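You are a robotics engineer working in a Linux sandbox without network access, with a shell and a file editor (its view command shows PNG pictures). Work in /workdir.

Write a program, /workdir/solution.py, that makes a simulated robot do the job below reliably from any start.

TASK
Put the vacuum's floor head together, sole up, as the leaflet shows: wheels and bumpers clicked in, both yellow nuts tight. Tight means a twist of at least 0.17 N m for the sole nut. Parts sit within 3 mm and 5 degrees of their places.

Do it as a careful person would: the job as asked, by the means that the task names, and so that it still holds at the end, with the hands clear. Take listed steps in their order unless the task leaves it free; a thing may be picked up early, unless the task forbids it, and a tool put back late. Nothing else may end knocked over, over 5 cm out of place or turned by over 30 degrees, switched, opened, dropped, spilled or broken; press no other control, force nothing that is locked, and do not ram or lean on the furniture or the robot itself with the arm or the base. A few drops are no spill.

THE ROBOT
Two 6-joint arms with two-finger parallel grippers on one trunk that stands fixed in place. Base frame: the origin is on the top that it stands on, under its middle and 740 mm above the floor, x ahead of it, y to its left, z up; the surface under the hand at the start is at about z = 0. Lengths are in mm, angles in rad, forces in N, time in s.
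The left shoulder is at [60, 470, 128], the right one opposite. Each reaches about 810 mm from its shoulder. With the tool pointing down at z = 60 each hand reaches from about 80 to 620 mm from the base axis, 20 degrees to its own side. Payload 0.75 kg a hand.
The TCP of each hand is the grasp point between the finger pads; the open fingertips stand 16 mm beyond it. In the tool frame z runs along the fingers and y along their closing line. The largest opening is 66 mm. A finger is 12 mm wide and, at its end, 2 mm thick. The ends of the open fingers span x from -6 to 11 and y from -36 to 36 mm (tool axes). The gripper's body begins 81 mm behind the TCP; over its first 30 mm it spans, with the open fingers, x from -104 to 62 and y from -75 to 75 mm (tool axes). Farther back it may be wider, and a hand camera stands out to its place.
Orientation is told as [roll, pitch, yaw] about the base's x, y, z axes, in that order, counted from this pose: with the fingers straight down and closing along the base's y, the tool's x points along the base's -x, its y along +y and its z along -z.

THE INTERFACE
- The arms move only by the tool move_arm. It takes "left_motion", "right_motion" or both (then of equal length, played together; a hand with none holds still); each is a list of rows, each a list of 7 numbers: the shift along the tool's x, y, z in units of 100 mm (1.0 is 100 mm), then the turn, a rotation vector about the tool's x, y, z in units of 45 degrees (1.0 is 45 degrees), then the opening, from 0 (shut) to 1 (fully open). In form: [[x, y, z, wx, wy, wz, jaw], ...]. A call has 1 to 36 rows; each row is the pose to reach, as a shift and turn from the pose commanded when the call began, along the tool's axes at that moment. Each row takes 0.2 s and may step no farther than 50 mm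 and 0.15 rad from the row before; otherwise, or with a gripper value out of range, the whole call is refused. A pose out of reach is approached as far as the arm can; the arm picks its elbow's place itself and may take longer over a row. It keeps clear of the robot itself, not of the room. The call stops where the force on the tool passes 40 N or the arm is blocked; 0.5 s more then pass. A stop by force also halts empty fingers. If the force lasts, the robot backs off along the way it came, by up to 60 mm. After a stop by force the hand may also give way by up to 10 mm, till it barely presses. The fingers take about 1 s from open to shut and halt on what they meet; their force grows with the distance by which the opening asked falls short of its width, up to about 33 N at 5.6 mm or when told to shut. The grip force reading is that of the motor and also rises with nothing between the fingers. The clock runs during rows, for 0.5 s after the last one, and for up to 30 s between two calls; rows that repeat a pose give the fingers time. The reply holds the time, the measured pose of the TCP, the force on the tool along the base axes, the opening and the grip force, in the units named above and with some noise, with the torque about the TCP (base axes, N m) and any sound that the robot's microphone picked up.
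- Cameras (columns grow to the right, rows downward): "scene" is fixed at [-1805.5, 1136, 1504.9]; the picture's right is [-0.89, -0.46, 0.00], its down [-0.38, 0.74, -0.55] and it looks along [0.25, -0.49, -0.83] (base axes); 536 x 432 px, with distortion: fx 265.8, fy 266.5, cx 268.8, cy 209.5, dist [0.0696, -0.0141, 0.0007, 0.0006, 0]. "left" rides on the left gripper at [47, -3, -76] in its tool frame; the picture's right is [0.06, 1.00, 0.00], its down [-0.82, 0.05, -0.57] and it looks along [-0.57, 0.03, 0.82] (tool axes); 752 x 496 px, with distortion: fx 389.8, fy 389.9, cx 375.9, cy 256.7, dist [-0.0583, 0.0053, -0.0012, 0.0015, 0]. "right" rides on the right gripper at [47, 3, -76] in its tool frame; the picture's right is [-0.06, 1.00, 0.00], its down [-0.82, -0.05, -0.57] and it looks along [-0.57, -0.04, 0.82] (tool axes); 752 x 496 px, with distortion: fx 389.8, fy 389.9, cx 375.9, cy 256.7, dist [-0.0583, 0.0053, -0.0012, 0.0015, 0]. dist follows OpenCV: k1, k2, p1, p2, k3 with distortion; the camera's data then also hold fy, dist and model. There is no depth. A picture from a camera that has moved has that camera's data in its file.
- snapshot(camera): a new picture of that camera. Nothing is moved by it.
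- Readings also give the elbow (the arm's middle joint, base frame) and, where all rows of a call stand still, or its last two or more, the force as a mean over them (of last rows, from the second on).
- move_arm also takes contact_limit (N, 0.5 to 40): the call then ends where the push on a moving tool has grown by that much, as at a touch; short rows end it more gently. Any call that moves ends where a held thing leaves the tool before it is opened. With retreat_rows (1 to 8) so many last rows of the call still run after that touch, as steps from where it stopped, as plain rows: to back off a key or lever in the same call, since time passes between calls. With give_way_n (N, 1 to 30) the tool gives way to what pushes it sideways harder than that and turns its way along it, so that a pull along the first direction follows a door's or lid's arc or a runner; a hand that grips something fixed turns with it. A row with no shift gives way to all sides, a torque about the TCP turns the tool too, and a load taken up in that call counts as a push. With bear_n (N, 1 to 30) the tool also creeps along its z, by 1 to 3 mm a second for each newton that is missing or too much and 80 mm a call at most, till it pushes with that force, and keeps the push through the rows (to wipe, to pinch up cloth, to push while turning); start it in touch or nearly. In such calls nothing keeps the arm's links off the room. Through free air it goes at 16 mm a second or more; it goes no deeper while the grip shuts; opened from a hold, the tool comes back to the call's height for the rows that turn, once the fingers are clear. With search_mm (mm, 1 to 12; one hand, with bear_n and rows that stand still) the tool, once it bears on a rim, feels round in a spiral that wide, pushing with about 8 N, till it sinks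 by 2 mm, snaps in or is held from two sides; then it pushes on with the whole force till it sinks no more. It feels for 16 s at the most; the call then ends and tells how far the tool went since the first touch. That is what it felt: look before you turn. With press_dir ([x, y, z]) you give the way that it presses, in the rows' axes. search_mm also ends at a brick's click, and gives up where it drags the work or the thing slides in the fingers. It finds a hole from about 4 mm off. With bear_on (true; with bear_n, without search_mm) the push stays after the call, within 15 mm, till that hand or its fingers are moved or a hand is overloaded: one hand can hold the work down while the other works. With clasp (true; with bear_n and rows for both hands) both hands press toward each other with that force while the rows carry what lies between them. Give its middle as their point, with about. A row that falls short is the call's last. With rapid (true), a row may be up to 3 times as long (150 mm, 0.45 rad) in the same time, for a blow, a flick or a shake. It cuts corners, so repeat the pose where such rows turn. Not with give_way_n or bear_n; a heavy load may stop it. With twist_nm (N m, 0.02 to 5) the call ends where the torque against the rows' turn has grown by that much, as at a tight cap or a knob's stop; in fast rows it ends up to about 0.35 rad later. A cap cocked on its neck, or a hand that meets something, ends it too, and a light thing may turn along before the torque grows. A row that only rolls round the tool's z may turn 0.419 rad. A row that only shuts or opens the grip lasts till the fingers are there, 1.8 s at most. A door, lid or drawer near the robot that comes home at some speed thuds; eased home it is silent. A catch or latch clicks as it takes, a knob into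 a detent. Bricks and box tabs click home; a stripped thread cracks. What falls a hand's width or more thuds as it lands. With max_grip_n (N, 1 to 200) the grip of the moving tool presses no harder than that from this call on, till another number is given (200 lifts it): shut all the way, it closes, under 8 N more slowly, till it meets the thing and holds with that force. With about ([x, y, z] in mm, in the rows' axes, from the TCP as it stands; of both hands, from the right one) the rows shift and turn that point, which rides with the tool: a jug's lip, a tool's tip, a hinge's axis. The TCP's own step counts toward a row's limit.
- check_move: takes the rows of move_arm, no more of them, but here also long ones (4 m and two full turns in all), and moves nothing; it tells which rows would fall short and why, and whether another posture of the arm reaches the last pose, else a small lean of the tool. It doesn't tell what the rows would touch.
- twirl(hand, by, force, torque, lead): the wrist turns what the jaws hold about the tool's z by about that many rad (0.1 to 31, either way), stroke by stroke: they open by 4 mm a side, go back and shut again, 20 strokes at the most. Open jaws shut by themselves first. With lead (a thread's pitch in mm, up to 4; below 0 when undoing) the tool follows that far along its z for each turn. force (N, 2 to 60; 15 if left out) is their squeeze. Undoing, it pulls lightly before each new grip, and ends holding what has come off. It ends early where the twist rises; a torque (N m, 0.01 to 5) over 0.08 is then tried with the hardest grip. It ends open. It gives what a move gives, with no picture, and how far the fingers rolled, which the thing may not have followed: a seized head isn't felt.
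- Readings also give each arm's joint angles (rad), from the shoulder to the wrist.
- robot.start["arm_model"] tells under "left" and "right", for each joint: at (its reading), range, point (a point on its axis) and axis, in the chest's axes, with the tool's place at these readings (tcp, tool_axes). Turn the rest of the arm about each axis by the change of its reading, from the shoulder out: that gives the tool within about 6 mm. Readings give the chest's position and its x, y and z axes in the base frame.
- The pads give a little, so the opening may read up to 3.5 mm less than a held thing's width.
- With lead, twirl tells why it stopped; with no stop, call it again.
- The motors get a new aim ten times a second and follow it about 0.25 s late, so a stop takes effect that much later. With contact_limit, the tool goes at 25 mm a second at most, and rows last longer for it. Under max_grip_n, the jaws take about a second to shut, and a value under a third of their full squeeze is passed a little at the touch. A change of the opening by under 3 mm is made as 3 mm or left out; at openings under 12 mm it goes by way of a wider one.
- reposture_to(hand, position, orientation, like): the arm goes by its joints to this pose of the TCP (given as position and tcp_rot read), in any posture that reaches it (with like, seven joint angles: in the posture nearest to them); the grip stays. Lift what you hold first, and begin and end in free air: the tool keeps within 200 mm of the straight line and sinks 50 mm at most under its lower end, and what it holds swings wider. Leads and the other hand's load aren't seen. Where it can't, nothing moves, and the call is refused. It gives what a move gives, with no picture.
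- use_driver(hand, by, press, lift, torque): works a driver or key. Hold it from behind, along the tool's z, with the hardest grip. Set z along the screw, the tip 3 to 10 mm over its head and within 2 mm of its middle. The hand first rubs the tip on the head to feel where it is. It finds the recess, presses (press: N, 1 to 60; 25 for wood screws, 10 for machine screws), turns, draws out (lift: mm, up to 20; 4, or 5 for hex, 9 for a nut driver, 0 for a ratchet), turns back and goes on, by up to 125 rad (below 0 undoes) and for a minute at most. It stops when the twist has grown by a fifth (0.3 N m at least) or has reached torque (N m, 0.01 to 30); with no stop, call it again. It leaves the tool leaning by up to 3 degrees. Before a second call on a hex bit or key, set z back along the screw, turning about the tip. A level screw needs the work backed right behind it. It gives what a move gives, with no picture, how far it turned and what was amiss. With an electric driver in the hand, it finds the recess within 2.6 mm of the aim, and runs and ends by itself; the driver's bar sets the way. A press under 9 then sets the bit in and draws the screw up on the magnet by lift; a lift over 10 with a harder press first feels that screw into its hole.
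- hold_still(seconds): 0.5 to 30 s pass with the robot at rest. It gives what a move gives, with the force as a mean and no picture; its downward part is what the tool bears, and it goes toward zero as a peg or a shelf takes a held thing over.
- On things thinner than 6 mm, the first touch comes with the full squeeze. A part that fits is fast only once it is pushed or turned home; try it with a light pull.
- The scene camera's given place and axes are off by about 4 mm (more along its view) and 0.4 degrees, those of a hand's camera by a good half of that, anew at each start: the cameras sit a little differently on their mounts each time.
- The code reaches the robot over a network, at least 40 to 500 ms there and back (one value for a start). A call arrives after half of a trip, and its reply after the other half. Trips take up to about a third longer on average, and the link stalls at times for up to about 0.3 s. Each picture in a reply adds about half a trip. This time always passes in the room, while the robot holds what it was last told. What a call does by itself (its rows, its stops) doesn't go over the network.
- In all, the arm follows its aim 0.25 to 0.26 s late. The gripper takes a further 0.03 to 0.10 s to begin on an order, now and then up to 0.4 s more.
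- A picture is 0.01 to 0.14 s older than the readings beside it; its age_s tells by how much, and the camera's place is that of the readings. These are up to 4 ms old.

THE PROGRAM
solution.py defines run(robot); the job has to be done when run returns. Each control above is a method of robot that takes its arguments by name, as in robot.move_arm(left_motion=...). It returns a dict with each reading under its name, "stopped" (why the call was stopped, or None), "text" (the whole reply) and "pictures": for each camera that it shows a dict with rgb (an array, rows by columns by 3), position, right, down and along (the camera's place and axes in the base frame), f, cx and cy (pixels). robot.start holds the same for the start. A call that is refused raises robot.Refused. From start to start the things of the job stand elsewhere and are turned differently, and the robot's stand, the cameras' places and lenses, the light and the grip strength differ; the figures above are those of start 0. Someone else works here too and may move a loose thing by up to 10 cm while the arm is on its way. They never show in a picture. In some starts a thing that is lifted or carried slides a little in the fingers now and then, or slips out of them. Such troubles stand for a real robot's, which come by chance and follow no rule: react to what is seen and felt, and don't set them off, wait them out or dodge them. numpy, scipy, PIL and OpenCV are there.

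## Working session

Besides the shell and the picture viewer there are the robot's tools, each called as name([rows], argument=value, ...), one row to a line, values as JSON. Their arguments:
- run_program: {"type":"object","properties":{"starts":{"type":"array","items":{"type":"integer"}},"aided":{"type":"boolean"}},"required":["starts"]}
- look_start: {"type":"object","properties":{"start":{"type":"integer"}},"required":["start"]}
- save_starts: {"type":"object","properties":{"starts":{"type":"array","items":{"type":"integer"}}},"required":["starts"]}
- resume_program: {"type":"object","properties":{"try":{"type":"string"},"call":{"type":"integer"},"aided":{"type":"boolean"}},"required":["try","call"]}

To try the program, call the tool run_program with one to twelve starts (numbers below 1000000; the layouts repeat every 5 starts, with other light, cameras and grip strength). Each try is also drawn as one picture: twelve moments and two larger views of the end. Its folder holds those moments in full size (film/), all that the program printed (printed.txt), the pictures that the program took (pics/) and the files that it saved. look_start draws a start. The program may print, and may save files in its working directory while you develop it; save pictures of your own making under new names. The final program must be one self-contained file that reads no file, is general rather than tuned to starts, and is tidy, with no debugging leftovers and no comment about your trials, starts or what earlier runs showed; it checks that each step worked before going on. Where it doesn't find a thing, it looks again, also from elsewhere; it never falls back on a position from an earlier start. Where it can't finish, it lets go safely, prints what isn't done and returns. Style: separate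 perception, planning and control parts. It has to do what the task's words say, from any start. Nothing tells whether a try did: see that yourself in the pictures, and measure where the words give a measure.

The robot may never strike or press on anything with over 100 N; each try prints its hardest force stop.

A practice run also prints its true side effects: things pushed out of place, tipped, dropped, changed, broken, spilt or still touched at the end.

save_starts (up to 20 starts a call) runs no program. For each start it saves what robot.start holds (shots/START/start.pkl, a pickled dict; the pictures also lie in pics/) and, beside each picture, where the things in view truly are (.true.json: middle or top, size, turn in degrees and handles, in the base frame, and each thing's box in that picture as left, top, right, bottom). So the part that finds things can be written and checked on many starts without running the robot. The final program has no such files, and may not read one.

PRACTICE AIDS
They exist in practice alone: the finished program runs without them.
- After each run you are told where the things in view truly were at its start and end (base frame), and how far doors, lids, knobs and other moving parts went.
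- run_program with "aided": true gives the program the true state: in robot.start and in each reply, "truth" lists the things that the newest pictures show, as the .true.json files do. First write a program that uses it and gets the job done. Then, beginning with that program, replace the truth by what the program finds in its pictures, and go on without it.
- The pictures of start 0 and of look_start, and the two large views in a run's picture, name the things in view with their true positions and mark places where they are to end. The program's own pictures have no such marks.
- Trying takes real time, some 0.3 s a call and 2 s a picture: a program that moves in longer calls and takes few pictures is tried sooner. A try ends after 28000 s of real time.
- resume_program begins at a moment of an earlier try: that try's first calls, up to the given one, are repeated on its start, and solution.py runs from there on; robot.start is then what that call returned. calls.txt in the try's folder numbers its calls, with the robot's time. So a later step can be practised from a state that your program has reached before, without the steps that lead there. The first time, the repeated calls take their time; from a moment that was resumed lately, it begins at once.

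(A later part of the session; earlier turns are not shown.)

```bash
cd /workdir; cat src/g_job.py
```

```text
# ======================================================================================
# Control: looking for things, and the handling of one part
# ======================================================================================

class Scout:
    """Takes the cameras round. Views are told for the left hand, as x, y, z, yaw and pitch."""

    SHELL_VIEWS = [(150, 20, 180, 0, 15), (190, 70, 110, -100, 0), (215, 60, 110, -170, 10)]
    TRAY_VIEWS = [(150, 270, 190, -90, 25), (170, 290, 150, 0, 20), (130, 290, 150, -180, 20)]
    FURTHER_VIEWS = [(x, y, 125, yaw, 15) for x, y, yaw in [(260, 40, -60), (130, 150, -120), (260, 170, -45), (70, 240, -120),
                                                           (180, 240, -60), (270, 300, -30), (50, 290, -90), (180, 340, -45)]]

    def __init__(self, world, arms):
        self.world, self.arms = world, arms

    def look(self, side, spot, kinds=()):
        arm = self.arms[side].take_turn()
        if arm.load is None:
            arm.opening = WIDEST
        if arm.route_to(mirrored(side, *spot)) is None:
            return None
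        arm.travel(mirrored(side, *spot))
        view = self.world.view(arm.hand)
        if arm.load is None:
            view.track(arm.hand.fingers, drift=None)
        for thing in self.world.things:
            view.track(thing)
        for kind in kinds:
            if self.world.missing(kind):
                view.discover(kind)
        return view

    def survey(self):
        """Sees the shell and the trays from several sides, which also shows how far each arm's readings are off."""
        for side in ("right", "left"):
            for spot in self.SHELL_VIEWS:
                self.look(side, spot, [SHELL])
            for spot in self.TRAY_VIEWS:
                self.look(side, spot, (BUMPER, NUT, PLATE, BLOCK, WHEEL, ROLL))

    def views_round(self, point):
        views = product(self.arms, self.FURTHER_VIEWS + self.SHELL_VIEWS + self.TRAY_VIEWS)
        return sorted(views, key=lambda view: np.linalg.norm(mirrored(view[0], *view[1])[:2, 3] - point[:2]))

    def seek(self, kind, point):
        """Finds a part of which no place is known, beginning near a point."""
        known = len(self.world.things)
        for side, spot in self.views_round(point):
            self.look(side, spot, [kind])
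            if len(self.world.things) > known:
                return self.world.things[-1]
        return None

    def find_shell_again(self):
        for side, spot in self.views_round(self.world.shell.place[:3, 3])[:8]:
            view = self.look(side, spot)
            if view and view.track(self.world.shell, least=View.FOUND, search=True):
                return


class Fitter:
    """The steps by which a part is taken, set in and made fast. Each raises Mishap where it fails."""

    AIMS = [(0, 0), (0, 0), (0, -0.6), (0.6, 0), (0, 0.6), (-0.6, 0), (0.8, -0.8), (-0.8, -0.8), (-0.8, 0.8), (0.8, 0.8)]
    STROKE, STEP, TIGHT = 135 * DEG, 45 * DEG, 0.17

    def __init__(self, world, planner, arms):
        self.world, self.planner, self.arms = world, planner, arms

    def choose(self, moves, thing=None):
        """The first of the moves that the robot finds within its reach and clear of itself."""
        barred = []
        for move in moves:
            tools = [move.place @ move.hold] + ([] if thing is None or thing.held else [thing.stance @ move.hold])
            if len(barred) < 20 and not any(side == move.side and alike(tool, other, 1, 1) for tool in tools for side, other in barred):
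                arm = self.arms[move.side].take_turn()
                blocked = next((tool for tool in tools if arm.route_to(tool) is None), None)
                if blocked is None:
                    return arm, move
                barred.append((move.side, blocked))
        raise Mishap("neither hand gets there")

    def pick(self, arm, thing, hold):
        kind, planned = thing.kind, thing.stance @ hold
        arm.opening = WIDEST
        arm.travel(raised(planned, 35))
        if not self.world.view(arm.hand).track(thing, search=True):
            self.world.things.remove(thing)
            raise Mishap(f"the {kind.name} is no longer where it was")
        self.world.level(thing)
        if not alike(thing.stance @ hold, planned, 12, 10):
            raise Mishap(f"the {kind.name} has been moved")
        planned = thing.stance @ hold
        self.planner.failed.append(planned)
        arm.opening = kind.hold.width + 12
        arm.glide(raised(planned, 22))
        arm.glide(planned)
        if not self.world.view(arm.hand).track(thing, least=View.GLIMPSED) or not alike(thing.stance @ hold, arm.tool, 6, 8):
            raise Mishap(f"the fingers didn't get round the {kind.name}")
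        arm.settle(arm.hand.joints_for(thing.stance @ hold), 0.7)
        arm.set_jaws(0)
        self.check_grip(arm, kind)
        self.planner.failed.pop()
        self.world.belief.attach(thing, arm.hand.tool)
        self.world.disturb(thing, (0.6, 0.8, 0.4), 0.8)
        arm.glide(raised(arm.tool, 30))

    @staticmethod
    def grips(arm, kind):
        return arm.opening == 0 and -4.5 < arm.hand.gap - kind.hold.width < 3

    def check_grip(self, arm, kind):
        if not self.grips(arm, kind):
            raise Mishap(f"the grip on the {kind.name} closed to {arm.hand.gap} mm")

    def see_shell(self, arm):
        view = self.world.view(arm.hand)
        if not view.track(self.world.shell, least=0.6, search=True):
            raise Mishap("the shell doesn't show where it was")
        return view

    def watch(self, arm):
        """Measures the shell and the part in the hand in one picture."""
        thing = arm.load
        self.check_grip(arm, thing.kind)
        self.world.disturb(thing, 0.15, 0.2)
        if not self.see_shell(arm).track(thing, View.SLIDE, View.GLIMPSED):
            raise Mishap(f"the {thing.kind.name} doesn't show in the hand")

    def let_go(self, arm, thing):
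        """Opens the hand, draws it up and sees how the part has come to rest."""
        arm.set_jaws(thing.kind.hold.width + thing.kind.hold.play)
        arm.glide(raised(arm.tool, 30))
        arm.set_jaws(WIDEST)
        self.world.disturb(self.world.shell, 0.5, 0.3)
        view = self.world.view(arm.hand)
        view.track(self.world.shell)
        if not view.track(thing, View.SETTLING):
            raise Mishap(f"the {thing.kind.name} didn't stay where it was put")

    def part_with(self, thing, move):
        """From now on a part is taken to rest at its goal, not to ride with the hand."""
        rest = raised(move.place, thing.kind.drop * (thing.kind is NUT and move.frame is not None))
        sinking = (rest - thing.stance)[2, 3]
        self.world.belief.attach(thing, move.frame)
        thing.local = raised(thing.local, sinking)
        self.world.disturb(thing, 1, 1.2)

    def set_down(self, arm, thing, move):
        def tool_at(height):
            return raised(move.place, height) @ inverse(thing.stance) @ arm.tool

        arm.travel(tool_at(45))
        self.check_grip(arm, thing.kind)
        view = self.world.view(arm.hand)
        view.track(self.world.shell)
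        view.track(thing, View.SLIDE, View.GLIMPSED)
        arm.glide(tool_at(8))
        arm.glide(tool_at(0), stride=4)
        self.part_with(thing, move)
        self.let_go(arm, thing)

    def dip(self, arm, entry):
        """Lowers the part in the hand through a pose of the tool.

        Only the shoulder moves till the part has entered: friction holds the other joints where they were brought."""
        foot = arm.load.local[:3, 3]
        joints, shoulder = arm.hand.joints_for(entry), np.eye(6)[1]
        lower = shoulder / -arm.kinematics.rates(joints, foot)[2, 1]
        arm.settle(joints - 2.5 * lower, 0.4, foot)
        travel = (joints + 6 * lower - arm.joints) * shoulder
        arm.follow([arm.joints + share * travel for share in (0.2, 0.4, 0.6, 0.8, 1)])

    def insert(self, arm, thing, move):
        kind, shell, seat = thing.kind, self.world.shell, move.goal[:3, 3]

        def tool_at(height, aim=(0, 0)):
            return shell.place @ pose((*aim, height)) @ move.goal @ inverse(thing.stance) @ arm.tool

        inward = (-2 * np.sign(seat[0]), 0) if kind is BLOCK else (0, 0)
        planned = tool_at(kind.clear + 12, inward)
        arm.travel(planned)
        self.watch(arm)
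        if not alike(planned, tool_at(kind.clear + 12, inward), 12, 8):
            raise Mishap(f"the {kind.name} has slid, or the shell has been moved")
        if kind is BLOCK:
            arm.glide(tool_at(kind.clear + 4, inward))
        clicks = self.world.clicks
        for aim in self.AIMS:
            arm.glide(tool_at(kind.rim + 4, inward))
            self.watch(arm)
            self.dip(arm, tool_at(kind.rim, aim))
            self.world.disturb(shell, 0.3, 0.2)
            self.watch(arm)
            (_, _, height), angle = self.world.misfit(thing, seat)
            if height < kind.rim - 3 and angle < 4 * DEG:
                break
            arm.glide(raised(arm.tool, 5))
        else:
            raise Mishap(f"the {kind.name} doesn't go in")
        bottom = tool_at(kind.drop, aim)
        self.part_with(thing, move)
        arm.glide(bottom, stride=4)
        if kind is NUT:
            arm.bear_down(arm.joints, 9)
            arm.roll(self.free_roll(arm, self.STROKE), 0.3)
        self.let_go(arm, thing)
        thing.fast = kind.press is not None and self.world.clicks > clicks

    def touch(self, moves):
        """Sets shut fingertips on a seated part; gives the arm."""
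        arm, move = self.choose(moves)
        arm.opening = WIDEST
        planned = move.place @ move.hold
        arm.travel(raised(planned, 22))
        self.see_shell(arm)
        if not alike(planned, move.place @ move.hold, 12, 8):
            raise Mishap("the shell has been moved")
        arm.set_jaws(0)
        arm.glide(raised(move.place @ move.hold, 5))
        arm.settle(arm.hand.joints_for(raised(move.place @ move.hold, 5)), 1.2)
        arm.glide(raised(move.place @ move.hold, -1), stride=4)
        return arm

    def press_home(self, thing):
        """Pushes a part ever harder until it clicks."""
        clicks = self.world.clicks
        arm = self.touch(self.planner.touches(thing, thing.kind.press))
        joints = arm.joints
        try:
            for force in (15, 21, 27, 32, 36):
                if self.world.clicks == clicks:
                    arm.bear_down(joints, force)
            arm.bear_down(joints, 0)
        finally:
            thing.fast = self.world.clicks > clicks
        arm.glide(raised(arm.tool, 25))
        arm.set_jaws(WIDEST)
        self.world.disturb(thing, 0.7, 0.7)
        self.see_shell(arm).track(thing, View.SETTLING)

    @staticmethod
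    def free_roll(arm, by):
        """The reading to which the tool can roll, of so much that is wanted."""
        for share in (1, 0.8, 0.6, 0.4, 0.2):
            path = arm.joints + np.outer(np.linspace(0, share * by, 12), np.eye(6)[5])
            bulk = np.vstack([apply(arm.kinematics.forward(joints + arm.hand.joints.errors), HAND_BULK) for joints in path])
            if abs(path[-1, 5]) < 165 * DEG and not meets_room(bulk) and arm.allows(path):
                return path[-1, 5]
        return arm.joints[5]

    def steady(self, arm):
        """Holds the head down by the end of its sole plate, leaning away from the other hand."""
        plate, = self.world.all_of(PLATE)
        outward = np.sign(apply(inverse(self.world.shell.place), arm.kinematics.shoulder)[0])
        hold = Hold((108 * outward, 0, 6.5), (EY,), 0, TIPS, (-16, 16))
        self.touch([move for move in self.planner.touches(plate, hold, [arm.side]) if move.hold[0, 2] * outward < 0])
        arm.bear_down(arm.joints, 12)

    def regrip(self, arm, nut, angle, pad):
        """Opens, rolls back to an angle and grips the nut anew with that spot of the pads; tells its height over the seat."""
        arm.set_jaws(NUT.hold.width + NUT.hold.play)
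        arm.roll(angle, 0.4)
        self.world.disturb(self.world.shell, 0.3, 0.2)
        self.world.disturb(nut, (0.1, 0.1, 0.5), 0.2)
        self.see_shell(arm).track(nut, View.SETTLING)
        if not self.world.sits(nut, nut.seat):
            raise Mishap("the nut has left its stud")
        height = self.world.misfit(nut, nut.seat)[0][2]
        over = apply(self.world.shell.place, nut.seat) + EZ * (FINGERTIP + 4 + 0.5 * height)
        arm.settle(arm.hand.joints_for(tool_over(over, heading(arm.tool) / DEG + 180) @ pose(-pad * EX)), 1.0)
        arm.set_jaws(0)
        self.check_grip(arm, NUT)
        return height

    def run_down(self, arm, nut, first, last):
        """Turns a nut, stroke by stroke, till it meets the plate; tells the twist that it took while it ran free."""
        twists = []
        for _ in range(int(10 * 2 * np.pi / (last - first))):
            height = self.regrip(arm, nut, first, 1.0)
            if height > NUT.drop - 1:
                arm.bear_down(arm.joints, 6)
            for angle in np.linspace(first, last, 2 if height > 2.5 and len(twists) > 3 else 4)[1:]:
                twist = arm.roll(angle, 0.4)
                idle = np.median(twists) if len(twists) > 2 else 0.1
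                if twist > idle + 0.085 and height < 2.5:
                    return idle
                twists.append(twist)
        raise Mishap("the nut doesn't run down its stud")

    def tighten(self, arm, nut, first, idle):
        """Turns a nut on in short strokes till it is well tight or the pads slip; tells the twist that it took."""
        twists, best = [], 0
        for _ in range(6):
            self.regrip(arm, nut, first, 3.0)
            gap, before = arm.hand.gap, best
            for step in range(1, 6):
                twists.append(arm.roll(first + step * 6 * DEG, 3 * DEG) - idle)
                best = max(best, sum(twists[-3:]) / 3)
                if best > 1.5 * self.TIGHT or arm.hand.gap < gap - 0.8:
                    break
            if best > 1.5 * self.TIGHT or self.TIGHT < best < before + 0.01:
                break
        return best

    def screw(self, nut):
        arm, move = self.choose(self.planner.touches(nut, NUT.hold))
        arm.travel(rest_pose(arm.side))
        self.steady(arm.partner)
        arm.opening = WIDEST
        arm.travel(raised(move.place @ move.hold, 35))
        self.see_shell(arm)
        arm.opening = NUT.hold.width + NUT.hold.play
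        arm.glide(raised(move.place @ move.hold, 22))
        arm.settle(arm.hand.joints_for(raised(move.place @ move.hold, 22)), 1.0)
        arm.glide(raised(move.place @ move.hold, 4))
        first, last = self.free_roll(arm, -self.STROKE), self.free_roll(arm, self.STROKE)
        first = max(first, min(arm.joints[5] - self.STROKE / 2, last - self.STROKE))
        if last - first < self.STEP:
            raise Mishap("the hand has no room to turn the nut")
        idle = self.run_down(arm, nut, first, min(last, first + self.STROKE))
        twist = self.tighten(arm, nut, first, idle)
        nut.fast = twist > self.TIGHT
        print(f"The nut took a twist of {twist:.2f} N m.")
        self.let_go(arm, nut)
        arm.partner.bear_down(arm.partner.joints, 0)
        arm.partner.rise()


# ======================================================================================
# The job
# ======================================================================================

class Assembly:
    ATTEMPTS = 10

    def __init__(self, robot):
        self.world = World(robot)
        self.arms = {side: Arm(robot, self.world, side) for side in self.world.hands}
        self.arms["left"].partner, self.arms["right"].partner = self.arms["right"], self.arms["left"]
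        self.planner, self.scout = Planner(self.world), Scout(self.world, self.arms)
        self.fitter = Fitter(self.world, self.planner, self.arms)
        self.steps = [(kind, seat) for kind in LEAFLET_ORDER for seat in kind.seats]
        self.part = None

    def next_part(self, kind, seat):
        """Keeps to the part that was begun with; else takes the nearest spare one, or looks for one."""
        where = apply(self.world.shell.place, seat)
        if self.part is not None and self.part not in self.world.things:
            self.part = self.scout.seek(kind, self.part.place[:3, 3])
        elif self.part is None:
            spare = [thing for thing in self.world.all_of(kind) if thing.seat in (None, seat)]
            nearest = min(spare, key=lambda thing: np.linalg.norm(thing.place[:3, 3] - where), default=None)
            self.part = nearest or self.scout.seek(kind, where)
        return self.part

    def advance(self, thing, seat):
        """Brings a part one move nearer to its seat, or makes it fast there; tells whether it is done."""
        if thing.held or not self.world.sits(thing, seat):
            thing.seat, thing.fast = None, False
            arm, move = self.fitter.choose(self.planner.moves(thing, seat), thing)
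            if not thing.held:
                self.fitter.pick(arm, thing, move.hold)
            if move.frame is None:
                self.fitter.set_down(arm, thing, move)
                return False
            self.fitter.insert(arm, thing, move)
            if not self.world.sits(thing, seat):
                raise Mishap(f"the {thing.kind.name} isn't in its seat")
        thing.seat = seat
        if thing.kind is NUT:
            self.fitter.screw(thing)
        elif thing.kind.press is None:
            thing.fast = True
        elif not thing.fast:
            self.fitter.press_home(thing)
        return thing.fast

    def free_hands(self):
        """Draws both hands up, with nothing in them but what they are meant to carry."""
        for arm in self.arms.values():
            if arm.load is not None and not self.fitter.grips(arm, arm.load.kind):
                lost = arm.load
                self.world.belief.attach(lost, None)
                self.world.things.remove(lost)
            if arm.load is None and arm.opening == 0 and arm.hand.gap > 1:
                arm.set_jaws(arm.hand.gap + 6)
        for arm in self.arms.values():
            arm.rise()

    def recover(self):
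        self.free_hands()
        self.scout.find_shell_again()

    def fill(self, kind, seat):
        self.part, upset = None, False
        for _ in range(self.ATTEMPTS):
            try:
                if upset:
                    self.recover()
                upset = False
                if self.next_part(kind, seat) is None:
                    print(f"No {kind.name} was found.")
                    return False
                if self.advance(self.part, seat):
                    return True
            except Mishap as mishap:
                print(f"Trying again, as {mishap}.")
                upset = True
        return False

    def build(self):
        if self.world.shell is None:
            self.scout.survey()
        while self.steps and self.fill(*self.steps[0]):
            self.steps.pop(0)
        for arm in self.arms.values():
            arm.travel(rest_pose(arm.side))
        print("Not done:", [kind.name for kind, _ in self.steps])


def run(robot):
    Assembly(robot).build()
```

```bash
cd /workdir; cat src/f_control.py src/e_planning.py
```

```text
# ======================================================================================
# Control: moving soft arms with friction to where the world says that they have to be
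# ======================================================================================

class Mishap(Exception):
    """A step didn't come out as it should."""


class Arm:
    """Sag and friction leave each joint short of its order, so orders lead the wanted angles."""

    STIFFNESS = np.array([43, 265, 227, 78, 37, 10.4]) * 1000

    def __init__(self, robot, world, side):
        self.robot, self.world, self.side = robot, world, side
        self.hand = world.hands[side]
        self.kinematics = self.hand.kinematics
        self.opening, self.partner, self.trims = self.hand.gap, None, np.zeros((2, 6))
        self.order, self.adrift = self.kinematics.forward(self.joints), True

    @property
    def joints(self):
        return self.hand.joints.read

    @property
    def tool(self):
        return self.hand.tool.place

    @property
    def load(self):
        return next((thing for thing in self.world.things if thing.parent is self.hand.tool), None)

    def lead(self, joints, ways=0):
        """By how much an order has to lead for each joint to get there going up (1), down (-1), or to stay (0)."""
        upper, fore, _ = self.kinematics.lengths
        forearm = fore * np.sin(joints[1] + joints[2])
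        reach = upper * np.sin(joints[1]) + forearm
        lean = np.sin(joints[1] + joints[2] + joints[4])
        sag = np.array([0, 0.0029 * reach, 0.0012 * forearm, 0, 0.6 * lean, 0]) * DEG
        friction = np.array([0.12, 0.12 + 0.0022 * reach, 0.35, 0.14, 0.12, 0.13]) * DEG
        return ways * friction - sag + (1 + ways) / 2 * self.trims[0] + (1 - ways) / 2 * self.trims[1]

    def rows(self, orders):
        rows, before = [], np.zeros(3)
        for joints in orders:
            step = offset(self.order, self.kinematics.forward(joints))
            before = min(step[3:], step[3:] - 2 * np.pi * unit(step[3:]), key=lambda v: np.linalg.norm(v - before))
            rows.append([*map(float, step[:3] / 100), *map(float, before / (45 * DEG)), self.opening / WIDEST])
        return rows

    def allows(self, path):
        some = path[np.unique(np.linspace(0, len(path) - 1, 30).round().astype(int))]
        try:
            return "fall short" not in self.robot.check_move(**{self.side + "_motion": self.rows(some)})["text"]
        except self.robot.Refused:
            return False

    def play(self, rows, order):
        """Plays rows that end at this order. A stop makes both arms hold whatever pose they have."""
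        try:
            reply = self.robot.move_arm(**{self.side + "_motion": rows})
        except self.robot.Refused as refusal:
            raise Mishap(f"the {self.side} arm refused a move: {refusal}") from None
        self.world.follow(reply)
        self.order = order
        if reply["stopped"] or "out of reach" in reply["text"]:
            for arm in (self, self.partner):
                arm.order, arm.adrift = arm.kinematics.forward(arm.joints + arm.lead(arm.joints)), True
            raise Mishap(f"the {self.side} arm: {reply['stopped'] or 'out of reach'}")
        return reply

    def send(self, orders):
        for first in range(0, len(orders), 36):
            batch = orders[first:first + 36]
            self.play(self.rows(batch), self.kinematics.forward(batch[-1]))

    def anchor(self):
        """Rows count from the pose last ordered; this makes that pose known again. It needs free air."""
        tool = self.kinematics.forward(self.joints + self.lead(self.joints))
        angles = Rotation.from_matrix(tool[:3, :3] @ FINGERS_DOWN).as_euler("xyz")
        try:
            self.world.follow(self.robot.reposture_to(hand=self.side, position=tool[:3, 3].tolist(),
                                                      orientation=angles.tolist(), like=self.hand.posture))
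            self.order, self.adrift = tool, False
        except self.robot.Refused:
            self.adrift = True

    def follow(self, path, least=0.02 * DEG):
        """Moves along joint readings and ends with an order that pulls no further; tells which way each joint went."""
        orders, reached, ways = [], self.joints, np.zeros(6)
        for joints in path:
            moving = np.abs(joints - reached) > least
            ways, reached = np.where(moving, np.sign(joints - reached), ways), np.where(moving, joints, reached)
            orders.append(joints + self.lead(joints, ways))
        self.send(orders + orders[-1:] * 2 + [path[-1] + self.lead(path[-1])])
        return ways

    def underside(self):
        """Points of the fingers and of what they hold, in the tool's axes."""
        fingers, load = finger_points(np.eye(4), max(self.hand.gap, self.opening)), self.load
        return fingers if load is None else np.vstack([fingers, apply(load.local, load.kind.shape.points[::4])])

    def route_to(self, goal):
        return next((path for path in routes(self.hand, goal, self.underside()) if self.allows(path)), None)

    def rise(self):
        """Goes straight up into free air."""
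        if not alike(self.tool, aloft(self.tool, self.underside()), 3, 1):
            self.glide(aloft(self.tool, self.underside()))
        if self.adrift:
            self.anchor()

    def travel(self, goal):
        if self.adrift:
            self.rise()
        path = self.route_to(goal)
        if path is None:
            raise Mishap(f"the {self.side} arm has no way to {goal[:3, 3].round()}")
        self.follow(path)

    def take_turn(self):
        """Has the other arm leave the middle of the table."""
        if abs(self.partner.tool[1, 3]) < 280:
            self.partner.travel(rest_pose(self.partner.side))
        return self

    def glide(self, goal, stride=8):
        self.follow(line_of_joints(self.hand, self.tool, goal, stride))

    def settle(self, joints, within, point=TIPS):
        """Nudges the joints that are off until a point of the tool is so near its goal; height counts less."""
        rates = self.kinematics.rates(joints, point) * np.array([1, 1, 0.4, 25, 25, 60])[:, None]
        trims = self.trims
        for count in range(12):
            if np.linalg.norm(rates @ (joints - self.joints)) < within * (1 + 0.06 * count):
                return
            ways = self.follow([joints], least=0.4 * within / np.linalg.norm(rates, axis=0))
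            short = np.clip(joints - self.joints, -0.3 * DEG, 0.3 * DEG)
            self.trims = np.clip(self.trims + 0.25 * short * [ways > 0, ways < 0], -0.9 * DEG, 0.9 * DEG)
        if np.linalg.norm(rates @ (joints - self.joints)) > 2.5:
            self.trims = trims
            raise Mishap(f"something is in the way of the {self.side} hand")

    def bear_down(self, joints, force):
        """Presses the fingertips down from these joint readings, and keeps pressing."""
        bend = -force * self.kinematics.rates(joints, TIPS)[2] / self.STIFFNESS
        first, last = self.kinematics.solve(self.order), joints + self.lead(joints) + bend
        self.send([first + share * wrap(last - first) for share in (0.4, 0.7, 1, 1, 1, 1, 1)])

    def roll(self, angle, pace):
        """Rolls the tool alone to this reading of its last joint; tells the twist that it is left with, in N m."""
        by = angle - self.kinematics.solve(self.order)[5]
        count = int(abs(by) / pace) + 1
        rows = [[0, 0, 0, 0, 0, float(by * min(1, row / count) / (45 * DEG)), self.opening / WIDEST]
                for row in range(1, count + 3)]
        reply = self.play(rows, nudged(self.order, by * np.eye(6)[5]))
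        by_lag = (angle - self.joints[5]) * self.STIFFNESS[5] / 1000
        return (by_lag - self.tool[:3, 2] @ reply[self.side + "_ft_torque"]) / 2

    def set_jaws(self, opening):
        self.opening = float(np.clip(opening, 0, WIDEST))
        self.play([[0, 0, 0, 0, 0, 0, self.opening / WIDEST]] * 2, self.order)


# ======================================================================================
# Planning: views, holds and routes
# ======================================================================================

SKY = 60.0
HAND_BULK = np.array([(x, y, z) for x in np.linspace(-104, 62, 7) for y in np.linspace(-75, 75, 7) for z in (-78, -115)])
FINGER_SKIN = np.array([(x, y, FINGERTIP - back) for back in (0, 4, 8, 14, 22, 32)
                        for x in (-4 - 0.35 * back, 3, 10 + 0.2 * back) for y in (0.1 * back, 2 + 0.5 * back)])


def tool_over(point, yaw, pitch=0.0):
    """The tool pointing down; at yaw 0 its camera is on the robot's side, and pitch swings the view downward."""
    return pose(point, turn(EZ * yaw * DEG) @ turn(EY * pitch * DEG) @ FINGERS_DOWN)


def raised(place, height):
    return pose((0, 0, height)) @ place


def mirrored(side, x, y, z, yaw, pitch=0.0):
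    """A pose that is told for the left hand, for either hand."""
    sign = 1 if side == "left" else -1
    return tool_over((x, sign * y, z), sign * yaw, pitch)


def rest_pose(side):
    return mirrored(side, 230, 320, 170, -45)


def meets_room(points):
    """Whether any point is in the table, the trunk, an arm's foot or the far side of the table, where other things lie."""
    x, y, z = points.T
    trunk = np.hypot(x, y) < np.where(z < 105, 56, 34)
    feet = (np.hypot(x - 60, np.abs(y) - 470) < 55) & (z < 150)
    return bool((trunk | feet | (z < 1) | (x > 350 + 0.4 * z)).any())


def finger_points(tool, gap):
    return apply(tool, np.vstack([(FINGER_SKIN + (0, gap / 2, 0)) * (1, side, 1) for side in SIDES]))


def tool_poses(hold):
    """The tool's possible poses on a part, in the part's axes; a grip off the middle keeps the middle in view."""
    for line, sign, lean in product(hold.lines, SIDES, hold.leans):
        axes = np.c_[np.cross(EZ, sign * line), sign * line, -EZ] @ turn(EY * lean * DEG)
        if axes[:2, 0] @ hold.centre[:2] > -1 or not hold.width:
            yield pose(hold.centre - axes @ hold.pad, axes)


@dataclass
class Move:
    """What one hand is to do with a part: the tool's pose on the part, and the part's goal in a frame's axes."""
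    effort: float
    side: str
    hold: np.ndarray
    goal: np.ndarray
    frame: Frame = None

    @property
    def place(self):
        return self.goal if self.frame is None else self.frame.place @ self.goal


def easiest_first(moves):
    return sorted((move for move in moves if np.isfinite(move.effort)), key=lambda move: move.effort)


class Planner:
    TABLE = np.array([(x, y) for x in range(90, 331, 20) for y in range(-120, 121, 20)])

    def __init__(self, world):
        self.world, self.failed = world, []

    def effort(self, side, tool, gap, handled):
        """How awkward a pose of the tool is: leaning, stretched, cramped, crowded, or tried in vain before."""
        hand = self.world.hands[side]
        joints = hand.joints_for(tool)
        margin = hand.kinematics.margin(joints)
        if margin < 1 * DEG or meets_room(apply(tool, HAND_BULK)):
            return np.inf
        wrist = apply(tool, -EZ * hand.kinematics.lengths[2]) - hand.kinematics.shoulder
        fingers = finger_points(tool, gap)
        near = [thing for thing in self.world.things
                if thing is not handled and np.linalg.norm((thing.place - tool)[:3, 3]) < thing.kind.shape.radius + 60]
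        crowd = sum(thing.kind.shape.contains(apply(inverse(thing.place), fingers)).sum() for thing in near)
        failures = sum(alike(tool, other, 10, 6) for other in self.failed)
        return ((angle_between(tool[:3, 2], -EZ) / (24 * DEG)) ** 2 + (max(0, np.linalg.norm(wrist) - 530) / 30) ** 2
                + (max(0, 200 - np.hypot(*wrist[:2])) / 70) ** 2 + 0.3 * (joints[5] / np.pi) ** 2
                + max(0, 1 - margin / (8 * DEG)) + 0.5 * crowd + 2 * failures)

    def handling(self, side, tool, thing):
        return self.effort(side, tool, thing.kind.hold.width + thing.kind.hold.play - 2, thing)

    def takings(self, thing):
        """The ways in which a part can be, or is, in a hand: each an effort, the side and the tool's pose on the part."""
        if thing.held:
            return [(0, side, inverse(thing.stance) @ hand.tool.place)
                    for side, hand in self.world.hands.items() if thing.parent is hand.tool]
        ways = [(self.handling(side, thing.stance @ hold, thing), side, hold)
                for side, hold in product(self.world.hands, tool_poses(thing.kind.hold))]
        return [way for way in ways if np.isfinite(way[0])]

    def carries(self, thing, takings, goals, frame):
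        moves = [Move(effort, side, hold, goal, frame) for (effort, side, hold), goal in product(takings, goals)]
        for move in moves:
            move.effort += self.handling(move.side, move.place @ move.hold, thing)
        return easiest_first(moves)

    def free_spots(self, thing):
        """A few places on the bare table that both hands reach well."""
        others = np.vstack([apply(other.place, other.kind.shape.points[::5]) for other in self.world.things if other is not thing])
        free = self.TABLE[cdist(self.TABLE, others[:, :2]).min(1) > thing.kind.shape.radius + 14]
        shoulders = [hand.kinematics.shoulder[:2] for hand in self.world.hands.values()]
        spots = []
        for spot in free[np.argsort(cdist(free, shoulders).max(1))]:
            if all(np.linalg.norm(spot - other) > 30 for other in spots):
                spots.append(spot)
        return spots[:7]

    def moves(self, thing, seat):
        """The ways to bring a part to its seat or, where that is awkward, to stand it where it is easier to take."""
        kind, takings = thing.kind, self.takings(thing)
        goals = twins_of(kind, pose(seat))
        moves = self.carries(thing, takings, goals, self.world.shell)
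        if min((move.effort for move in moves), default=np.inf) > kind.detour:
            holds = [(0, side, hold) for side, hold in product(self.world.hands, tool_poses(kind.hold))]
            onward = easiest_first(move for way in holds for move in self.carries(thing, [way], goals, self.world.shell)[:1])
            for spot, yaw in product(self.free_spots(thing), np.arange(8) * np.pi / 4):
                stand = flat_pose(*spot, -kind.shape.corners[:, 2].min(), yaw)
                later = min((move.effort + self.handling(move.side, stand @ move.hold, thing) for move in onward[:12]), default=np.inf)
                if np.isfinite(later):
                    ways = [(effort + later + kind.detour, side, hold) for effort, side, hold in takings]
                    moves += self.carries(thing, ways, [stand], None)
        return easiest_first(moves)

    def touches(self, thing, hold, sides=("left", "right")):
        """The ways to set the fingers on a part that lies in its seat."""
        moves = [Move(0, side, tool, pose(thing.seat), self.world.shell) for side, tool in product(sides, tool_poses(hold))]
        for move in moves:
            move.effort = self.effort(move.side, move.place @ move.hold, hold.width, thing)
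        return easiest_first(moves)


def line_of_joints(hand, start, goal, stride):
    """Joint readings along the straight line between two poses, begun and ended gently, the roll kept in its range."""
    first, last = hand.joints_for(start), hand.joints_for(goal)
    shares = np.linspace(0, 1, 25)
    path = []
    for share in shares:
        along = unit((1 - share) * start[:3, 2] + share * goal[:3, 2])
        across = unit(np.cross(start[:3, 1], along))
        joints = hand.joints_for(pose((1 - share) * start[:3, 3] + share * goal[:3, 3],
                                      np.c_[across, np.cross(along, across), along]))
        path.append(np.r_[joints[:5], (1 - share) * first[5] + share * last[5]])
    tools = [hand.kinematics.forward(joints) for joints in path]
    steps = np.array([offset(a, b) for a, b in zip(tools, tools[1:])])
    rows = np.r_[0, np.maximum(np.linalg.norm(steps[:, :3], axis=1) / stride,
                               np.linalg.norm(steps[:, 3:], axis=1) / 0.115).cumsum()] + 1e-6 * shares
    count = int(rows[-1] + 2.5)
    paces = np.minimum(np.minimum(np.arange(count), np.arange(count)[::-1]) + 1, 2.5).cumsum()
    return np.array([np.interp(paces / paces[-1] * rows[-1], rows, column) for column in np.transpose(path)]).T


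def aloft(tool, underside):
    """The tool raised till these points of it are above everything on the table."""
    return raised(tool, max(0, SKY - apply(tool, underside)[:, 2].min()))


def routes(hand, goal, underside):
    """Ways to a pose that pass over everything on the table and round the trunk."""
    start = hand.tool.place
    first, last = aloft(start, underside), aloft(goal, underside)
    height = max(first[2, 3], last[2, 3])
    ways = [[first, last]]
    for x, y in [(210, 190), (200, 260), (230, 90), (170, 200)]:
        spot = mirrored(hand.side, x, y, height, 0)[:3, 3]
        ways.append([first, pose(spot, start[:3, :3]), pose(spot, goal[:3, :3]), last])
    for way in ways:
        stops = [start, *way, goal]
        legs = [line_of_joints(hand, a, b, 18 if np.linalg.norm((a - b)[:2, 3]) < 1 else 36)
                for a, b in zip(stops, stops[1:]) if not np.allclose(a, b) or b is last]
        path = np.vstack(legs)
        tools = [hand.kinematics.forward(joints + hand.joints.errors) for joints in path]
        between = [tool for tool in tools if min(np.abs((tool - end)[:2] * (60, 60, 60, 1)).max() for end in (start, goal)) > 12]
        if way is ways[-1] or not any(meets_room(apply(tool, np.vstack([underside, HAND_BULK]))) for tool in between):
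            yield path
```

```bash
cd /workdir; cat src/d_world.py
```

```text
# ======================================================================================
# Perception: one Kalman filter over the arms' errors, the cameras' mounts and all parts
# ======================================================================================

class Kinematics:
    """An arm's joints: waist, shoulder, elbow, forearm roll, wrist pitch and tool roll, zero when stretched up."""

    LIMITS = np.array([(-172, 172), (-90, 80), (8, 164), (-172, 172), (8, 123), (-172, 172)]) * DEG

    def __init__(self, model, chest):
        shoulder, elbow, wrist = np.array(model["point"], float)[[1, 3, 5]]
        self.shoulder = shoulder + np.round(chest)
        self.lengths = np.linalg.norm([elbow - shoulder, wrist - elbow, model["tcp"] - wrist], axis=1)

    def chain(self, joints):
        """The tool's pose, and how a turn of each joint moves the base frame's origin and axes."""
        upper, fore, hand = self.lengths
        at, twists = pose(self.shoulder), []
        for angle, axis, length in zip(joints, (EZ, EY, EY, EZ, EY, EZ), (0, upper, fore, 0, hand, 0)):
            twists.append(adjoint(at)[:, 3:] @ axis)
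            axes = turn(axis * angle)
            at = at @ pose(axes[:, 2] * length, axes)
        return at, np.array(twists).T

    def forward(self, joints):
        return self.chain(joints)[0]

    def rates(self, joints, point=(0, 0, 0)):
        """How each joint shifts a point of the tool and turns the tool, in base axes."""
        tool, twists = self.chain(joints)
        return adjoint(pose(-apply(tool, point))) @ twists

    def solve(self, tool):
        upper, fore, hand = self.lengths
        x, y, height = tool[:3, 3] - hand * tool[:3, 2] - self.shoulder
        elbow = np.arccos(np.clip((x * x + y * y + height ** 2 - upper ** 2 - fore ** 2) / (2 * upper * fore), -1, 1))
        shoulder = np.arctan2(np.hypot(x, y), height) - np.arctan2(fore * np.sin(elbow), upper + fore * np.cos(elbow))
        waist = np.arctan2(y, x)
        wrist = (turn(EZ * waist) @ turn(EY * (shoulder + elbow))).T @ tool[:3, :3]
        return np.array([waist, shoulder, elbow, np.arctan2(wrist[1, 2], wrist[0, 2]),
                         np.arccos(np.clip(wrist[2, 2], -1, 1)), np.arctan2(wrist[2, 1], -wrist[2, 0])])

    def margin(self, joints):
        return np.minimum(joints - self.LIMITS[:, 0], self.LIMITS[:, 1] - joints).min()


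def spread_of(shift, degrees):
    """The covariance of a pose that is unsure by so many mm along, and degrees about, its axes."""
    return np.diag(np.r_[np.broadcast_to(shift, 3), np.broadcast_to(degrees, 3) * DEG] ** 2)


class Frame:
    """A pose that the filter estimates, relative to another frame or, with no parent, to the base."""

    def __init__(self, parent, local):
        self.parent, self.local, self.slot = parent, local, None

    @property
    def place(self):
        return self.local if self.parent is None else self.parent.place @ self.local

    def twists(self):
        return adjoint(self.place)

    def correct(self, step):
        self.local = nudged(self.local, step)


class Joints(Frame):
    """The tool's pose by the joints' readings; what is estimated is how far each reading is off."""

    def __init__(self, kinematics, read):
        super().__init__(None, kinematics.forward(read))
        self.kinematics, self.read, self.errors = kinematics, read, np.zeros(6)

    def twists(self):
        return self.kinematics.chain(self.read + self.errors)[1]

    def correct(self, step):
        self.errors = self.errors + step
        self.follow(self.read)

    def follow(self, read):
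        self.read, self.local = read, self.kinematics.forward(read + self.errors)


class Thing(Frame):
    """A part, or a double that stands for one at a place that is only being tried."""

    def __init__(self, kind, parent, local, original=None):
        super().__init__(parent, local)
        self.kind, self.original, self.seat, self.fast = kind, original, None, False

    @property
    def held(self):
        return self.parent is not None and not isinstance(self.parent, Thing)

    @property
    def stance(self):
        """Its pose without its spin about its own axle, which matters neither to holds nor to seats."""
        _, y, z = -self.local[2, :3] if self.held else self.place[2, :3]
        return self.place @ pose(axes=turn(-EX * np.arctan2(y, z) * (self.kind.round_about == 0)))

    def unrest(self, shift, degrees):
        """A spread that is given along and about its parent's axes, in its own axes."""
        axes = adjoint(pose(axes=self.local[:3, :3].T))
        if self.kind is SHELL:
            axes[2:5] *= 0.03
        return axes @ spread_of(shift, degrees) @ axes.T

    def vagueness(self):
        """The spread of a place that was found by colour alone."""
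        return self.unrest((6, 6, 2.5), (2, 2, max(4, 300 / self.kind.shape.radius)))


class Filter:
    def __init__(self):
        self.frames, self.covariance = [], np.zeros((0, 0))

    def add(self, frame, spread):
        frame.slot = slice(len(self.covariance), len(self.covariance) + 6)
        self.covariance = np.pad(self.covariance, (0, 6))
        self.frames.append(frame)
        self.loosen(frame, spread)
        return frame

    def loosen(self, frame, spread):
        self.covariance[frame.slot, frame.slot] += spread

    def fade(self, frame, kept, spread):
        """Lets a frame fall back toward no offset, with the given spread in the long run."""
        frame.local = nudged(np.eye(4), kept * offset(np.eye(4), frame.local))
        self.covariance[frame.slot] *= kept
        self.covariance[:, frame.slot] *= kept
        self.loosen(frame, (1 - kept ** 2) * spread)

    def _rates(self, viewer, frame):
        rates = np.zeros((6, len(self.covariance)))
        for link, sign in ((frame, 1), (viewer, -1)):
            while link is not None and link.slot is not None:
                rates[:, link.slot] += sign * link.twists()
                link = link.parent
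        return adjoint(inverse(frame.place)) @ rates

    def relative(self, viewer, frame):
        """A frame's pose in the axes of another one (None: the base), and its spread."""
        rates = self._rates(viewer, frame)
        return frame.place if viewer is None else inverse(viewer.place) @ frame.place, rates @ self.covariance @ rates.T

    def attach(self, frame, parent):
        change = np.eye(len(self.covariance))
        change[frame.slot] = self._rates(parent, frame)
        frame.local, frame.parent = self.relative(parent, frame)[0], parent
        self.covariance = change @ self.covariance @ change.T

    def fuse(self, viewer, frame, place, information, pull=0.0):
        """Takes in the evidence that the frame lies at this place in the viewer's axes."""
        taken = np.zeros(len(self.covariance))
        for _ in range(3):
            guess, spread = self.relative(viewer, frame)
            rates = self._rates(viewer, frame)
            gain = self.covariance @ rates.T @ np.linalg.inv(np.eye(6) + information @ spread)
            step = gain @ (pull + information @ (offset(guess, place) + rates @ taken)) - taken
            taken += step
            for each in self.frames:
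                each.correct(step[each.slot])
        self.covariance -= gain @ information @ rates @ self.covariance
        self.covariance = (self.covariance + self.covariance.T) / 2 + np.diag((0.03 * taken) ** 2)


class Hand:
    """What is known of one gripper: where it truly is, where its camera sits, how far it is open."""

    JOINT_ERRORS = np.diag((np.array([1.0, 1.2, 1.2, 4.0, 4.0, 4.0]) * DEG) ** 2)
    SLACK = spread_of((0.4, 0.4, 0.6), 0.2)

    def __init__(self, side, start, belief):
        self.side, self.belief = side, belief
        self.kinematics = Kinematics(start["arm_model"][side], start["chest position"])
        read, data = self.pose_in(start), start["pictures"][side]
        camera = pose(data["position"], turn(turn_vector(np.c_[data["right"], data["down"], data["along"]])))
        self.joints = belief.add(Joints(self.kinematics, self.kinematics.solve(read)), self.JOINT_ERRORS)
        self.tool = belief.add(Frame(self.joints, np.eye(4)), self.SLACK)
        self.camera = belief.add(Frame(self.tool, inverse(read) @ camera), spread_of(2.5, 0.4))
        self.fingers = belief.add(Thing(FINGERS, self.tool, np.eye(4)), spread_of(0.4, 0.3))
        model = start["arm_model"][side]
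        at = self.kinematics.solve(pose(np.add(model["tcp"], np.round(start["chest position"])), np.transpose(model["tool_axes"])))
        self.senses = np.sign((np.delete(model["axis"], 2, 0) * self.kinematics.chain(at)[1][3:].T).sum(1))
        self.zeros = at - self.senses * np.delete(model["at"], 2)
        self.follow(start)

    def pose_in(self, reply):
        return pose(reply[self.side + "_position"],
                    Rotation.from_euler("xyz", reply[self.side + "_tcp_rot"]).as_matrix() @ FINGERS_DOWN)

    def follow(self, reply):
        self.gap, self.posture = reply[self.side + "_finger_gap"], [float(q) for q in reply[self.side + "_joint angles"]]
        read = self.zeros + self.senses * np.delete(self.posture, 2)
        read += 0.3 * np.clip(wrap(self.kinematics.solve(self.pose_in(reply)) - read), -0.15 * DEG, 0.15 * DEG)
        self.belief.fade(self.tool, np.exp(-np.linalg.norm(read - self.joints.read) / 0.8), self.SLACK)
        self.joints.follow(read)

    def joints_for(self, tool):
        """The readings at which the tool truly has this pose."""
        read = self.kinematics.solve(tool @ inverse(self.tool.local)) - self.joints.errors
        return np.r_[read[:5], wrap(read[5])]


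class World:
    """Everything that is known of the scene."""

    BENCH = np.array([(x, y, 0.0) for x in np.arange(-60, 370, 4) for y in np.arange(-456, 457, 4)])

    def __init__(self, robot):
        self.robot, self.belief, self.things, self.clicks = robot, Filter(), [], 0
        self.hands = {side: Hand(side, robot.start, self.belief) for side in ("left", "right")}
        for side, hand in self.hands.items():
            if hand.gap > WIDEST - 0.5:
                View(self, hand, robot.start["pictures"][side]).track(hand.fingers, drift=None)

    @property
    def shell(self):
        return next(iter(self.all_of(SHELL)), None)

    def all_of(self, kind):
        return [thing for thing in self.things if thing.kind is kind]

    def missing(self, kind):
        return max(1, len(kind.seats)) - len(self.all_of(kind))

    def follow(self, reply):
        sounds = " ".join(line for line in reply["text"].splitlines() if line.startswith("heard"))
        self.clicks += "snap" in sounds or "click" in sounds
        for hand in self.hands.values():
            hand.follow(reply)

    def view(self, hand):
        return View(self, hand, self.robot.snapshot(camera=hand.side)["pictures"][hand.side])

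    def has_room(self, thing, place):
        """Whether a part could lie at this place without being inside another one."""
        points = apply(place, thing.kind.shape.probes[next(iter(thing.kind.colours))])
        return all(other.kind.shape.contains(apply(inverse(other.place), points)).mean() < 0.06
                   for other in self.things if thing not in (other, other.parent))

    def misfit(self, thing, seat):
        """How far a part is from a seat, along the shell's axes, and by what angle."""
        place = inverse(self.shell.place @ pose(seat)) @ thing.stance
        if thing.kind.round_about == 2:
            return place[:3, 3], angle_between(place[:3, 2], EZ)
        return place[:3, 3], min(np.linalg.norm(turn_vector(twin)) for twin in twins_of(thing.kind, place))

    def sits(self, thing, seat):
        """Whether a part is in its seat, or has only to be pushed or screwed down into it."""
        (x, y, z), angle = self.misfit(thing, seat)
        return np.hypot(x, y) < 2.8 and -3 < z < 2.5 + thing.kind.drop * (not thing.fast) and angle < 5 * DEG

    def put(self, thing, place):
        """Takes a thing to lie at about this place, whatever was known of it."""
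        if thing not in self.things:
            self.things.append(self.belief.add(thing, 0))
        thing.parent, thing.local = None, place
        self.belief.covariance[thing.slot] = self.belief.covariance[:, thing.slot] = 0
        self.belief.loosen(thing, thing.vagueness())

    def disturb(self, thing, shift, degrees):
        self.belief.loosen(thing, thing.unrest(shift, degrees))

    def level(self, thing):
        """Takes a part to stand level, unless the pictures speak against it."""
        up = thing.place[2, :3]
        tilt = np.cross(thing.place[:3, :3].T @ thing.stance[:3, 2], up)
        spread = self.belief.relative(None, thing)[1][3:, 3:] + np.eye(3) * (0.3 * DEG) ** 2
        if tilt @ np.linalg.solve(spread, tilt) < 12:
            information = np.pad((np.eye(3) - np.outer(up, up)) / (0.3 * DEG) ** 2, (3, 0))
            self.belief.fuse(None, thing, nudged(thing.place, np.r_[0, 0, 0, tilt]), information)


class View:
    """A picture, and the drawing of what it shows into the world. A fit's merit is about 1 for a plain sight."""

    GLIMPSED, SEEN, FOUND, SURE = 0.3, 0.45, 0.68, 0.9
    NUDGE = (4, 4, 1), (0.5, 0.5, 3)
    SLIDE = (4, 0.7, 4), (2, 7, 2)
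    SETTLING = (2.5, 2.5, 4), 4

    def __init__(self, world, hand, data):
        self.world, self.belief, self.camera, self.picture = world, world.belief, hand.camera, Picture(data)
        self.grippers = [(Shape(finger_solids(each.gap)), each.fingers) for each in world.hands.values()]

    def screens(self, thing):
        """What may stand in the way of a thing."""
        back = inverse(self.camera.place)
        others = [(other.kind.shape, other) for other in self.world.things
                  if thing.original is None or thing.original not in (other, other.parent)]
        middle = apply(back @ thing.place, thing.kind.shape.middle)
        result = []
        for shape, frame in self.grippers + others:
            centre = apply(back @ frame.place, shape.middle)
            nearest = middle * np.clip(centre @ middle / (middle @ middle), 0, 1)
            if frame is not thing and np.linalg.norm(centre - nearest) < shape.radius + thing.kind.shape.radius + 20:
                result.append((shape, back @ frame.place))
        return result

    def fit(self, thing, extra, count=3):
        guess, spread = self.belief.relative(self.camera, thing)
        screens = self.screens(thing)
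        fit = fit_shape(self.picture, thing.kind.shape, guess, spread + extra, screens, count)
        fit.merit *= (1 if colours_agree(self.picture, thing.kind, fit.place, screens) else 0.5) / thing.kind.crispness
        return fit

    def believe(self, thing, fit):
        """Fuses a fit, allowing for edges that show a little off their true place."""
        sight = fit.focus - inverse(fit.place)[:3, 3]
        floor = spread_of(0.1, 0.03)
        floor[:3, :3] += np.outer(sight, sight) * (0.8 / fit.extent) ** 2
        damping = np.linalg.inv(np.eye(6) + fit.information @ floor)
        self.belief.fuse(self.camera, thing, fit.place, damping @ fit.information, damping @ fit.pull)

    def track(self, thing, drift=NUDGE, least=SEEN, search=False):
        """Measures a thing anew; tells whether it showed with the least merit.

        It is sought at its place, within the drift and, with search, as far off as someone may have moved it."""
        def beats(other):
            return other.merit > max(1.1 * fit.merit + 0.02, min(1.5 * least, self.FOUND))

        fit, drifted, anew = self.fit(thing, thing.unrest(0.3, 0.2), count=2), False, None
        if drift is not None and beats(moved := self.fit(thing, thing.unrest(*drift))):
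            fit, drifted = moved, True
        if search and fit.merit < self.SURE:
            spots = World.BENCH[np.linalg.norm(World.BENCH[:, :2] - thing.place[:2, 3], axis=1) < 120]
            for moved, place in self.sightings(thing, [flat_pose(0, 0, thing.kind.rest)], spots, 5)[:1]:
                if beats(moved):
                    fit, anew = moved, place
        if anew is not None:
            self.world.put(thing, anew)
        elif drifted:
            self.world.disturb(thing, *drift)
        if fit.merit > least:
            self.believe(thing, fit)
        return fit.merit > least

    def sightings(self, thing, lies, spots, count):
        """Where else a thing might lie, the likeliest first: each a fit and the guess that it began with."""
        kind, back = thing.kind, inverse(self.camera.place)
        fingers = [(shape, back @ frame.place) for shape, frame in self.grippers]
        for other in self.world.all_of(kind):
            if other is not thing:
                spots = spots[np.linalg.norm(spots[:, :2] - other.place[:2, 3], axis=1) > 16]
        found = []
        for lie in lies:
            for place in poses_by_colour(self.picture, kind, self.camera.place, lie, spots, fingers, count):
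                double = Thing(kind, None, place, thing)
                fit = self.fit(double, double.vagueness(), count=2)
                if fit.merit > self.FOUND and self.world.has_room(thing, self.camera.place @ fit.place):
                    found.append((fit, place))
        return sorted(found, key=lambda item: -item[0].merit)

    def discover(self, kind):
        """Looks for the parts of a kind that the world doesn't know of, and adds them."""
        found, lies = [], [flat_pose(0, 0, kind.rest)]
        for fit, place in self.sightings(Thing(kind, None, None), lies, World.BENCH, 3 + 3 * self.world.missing(kind)):
            thing = Thing(kind, None, place)
            if self.world.missing(kind) and self.world.has_room(thing, self.camera.place @ fit.place):
                self.world.put(thing, place)
                self.believe(thing, fit)
                found.append(thing)
        return found
```

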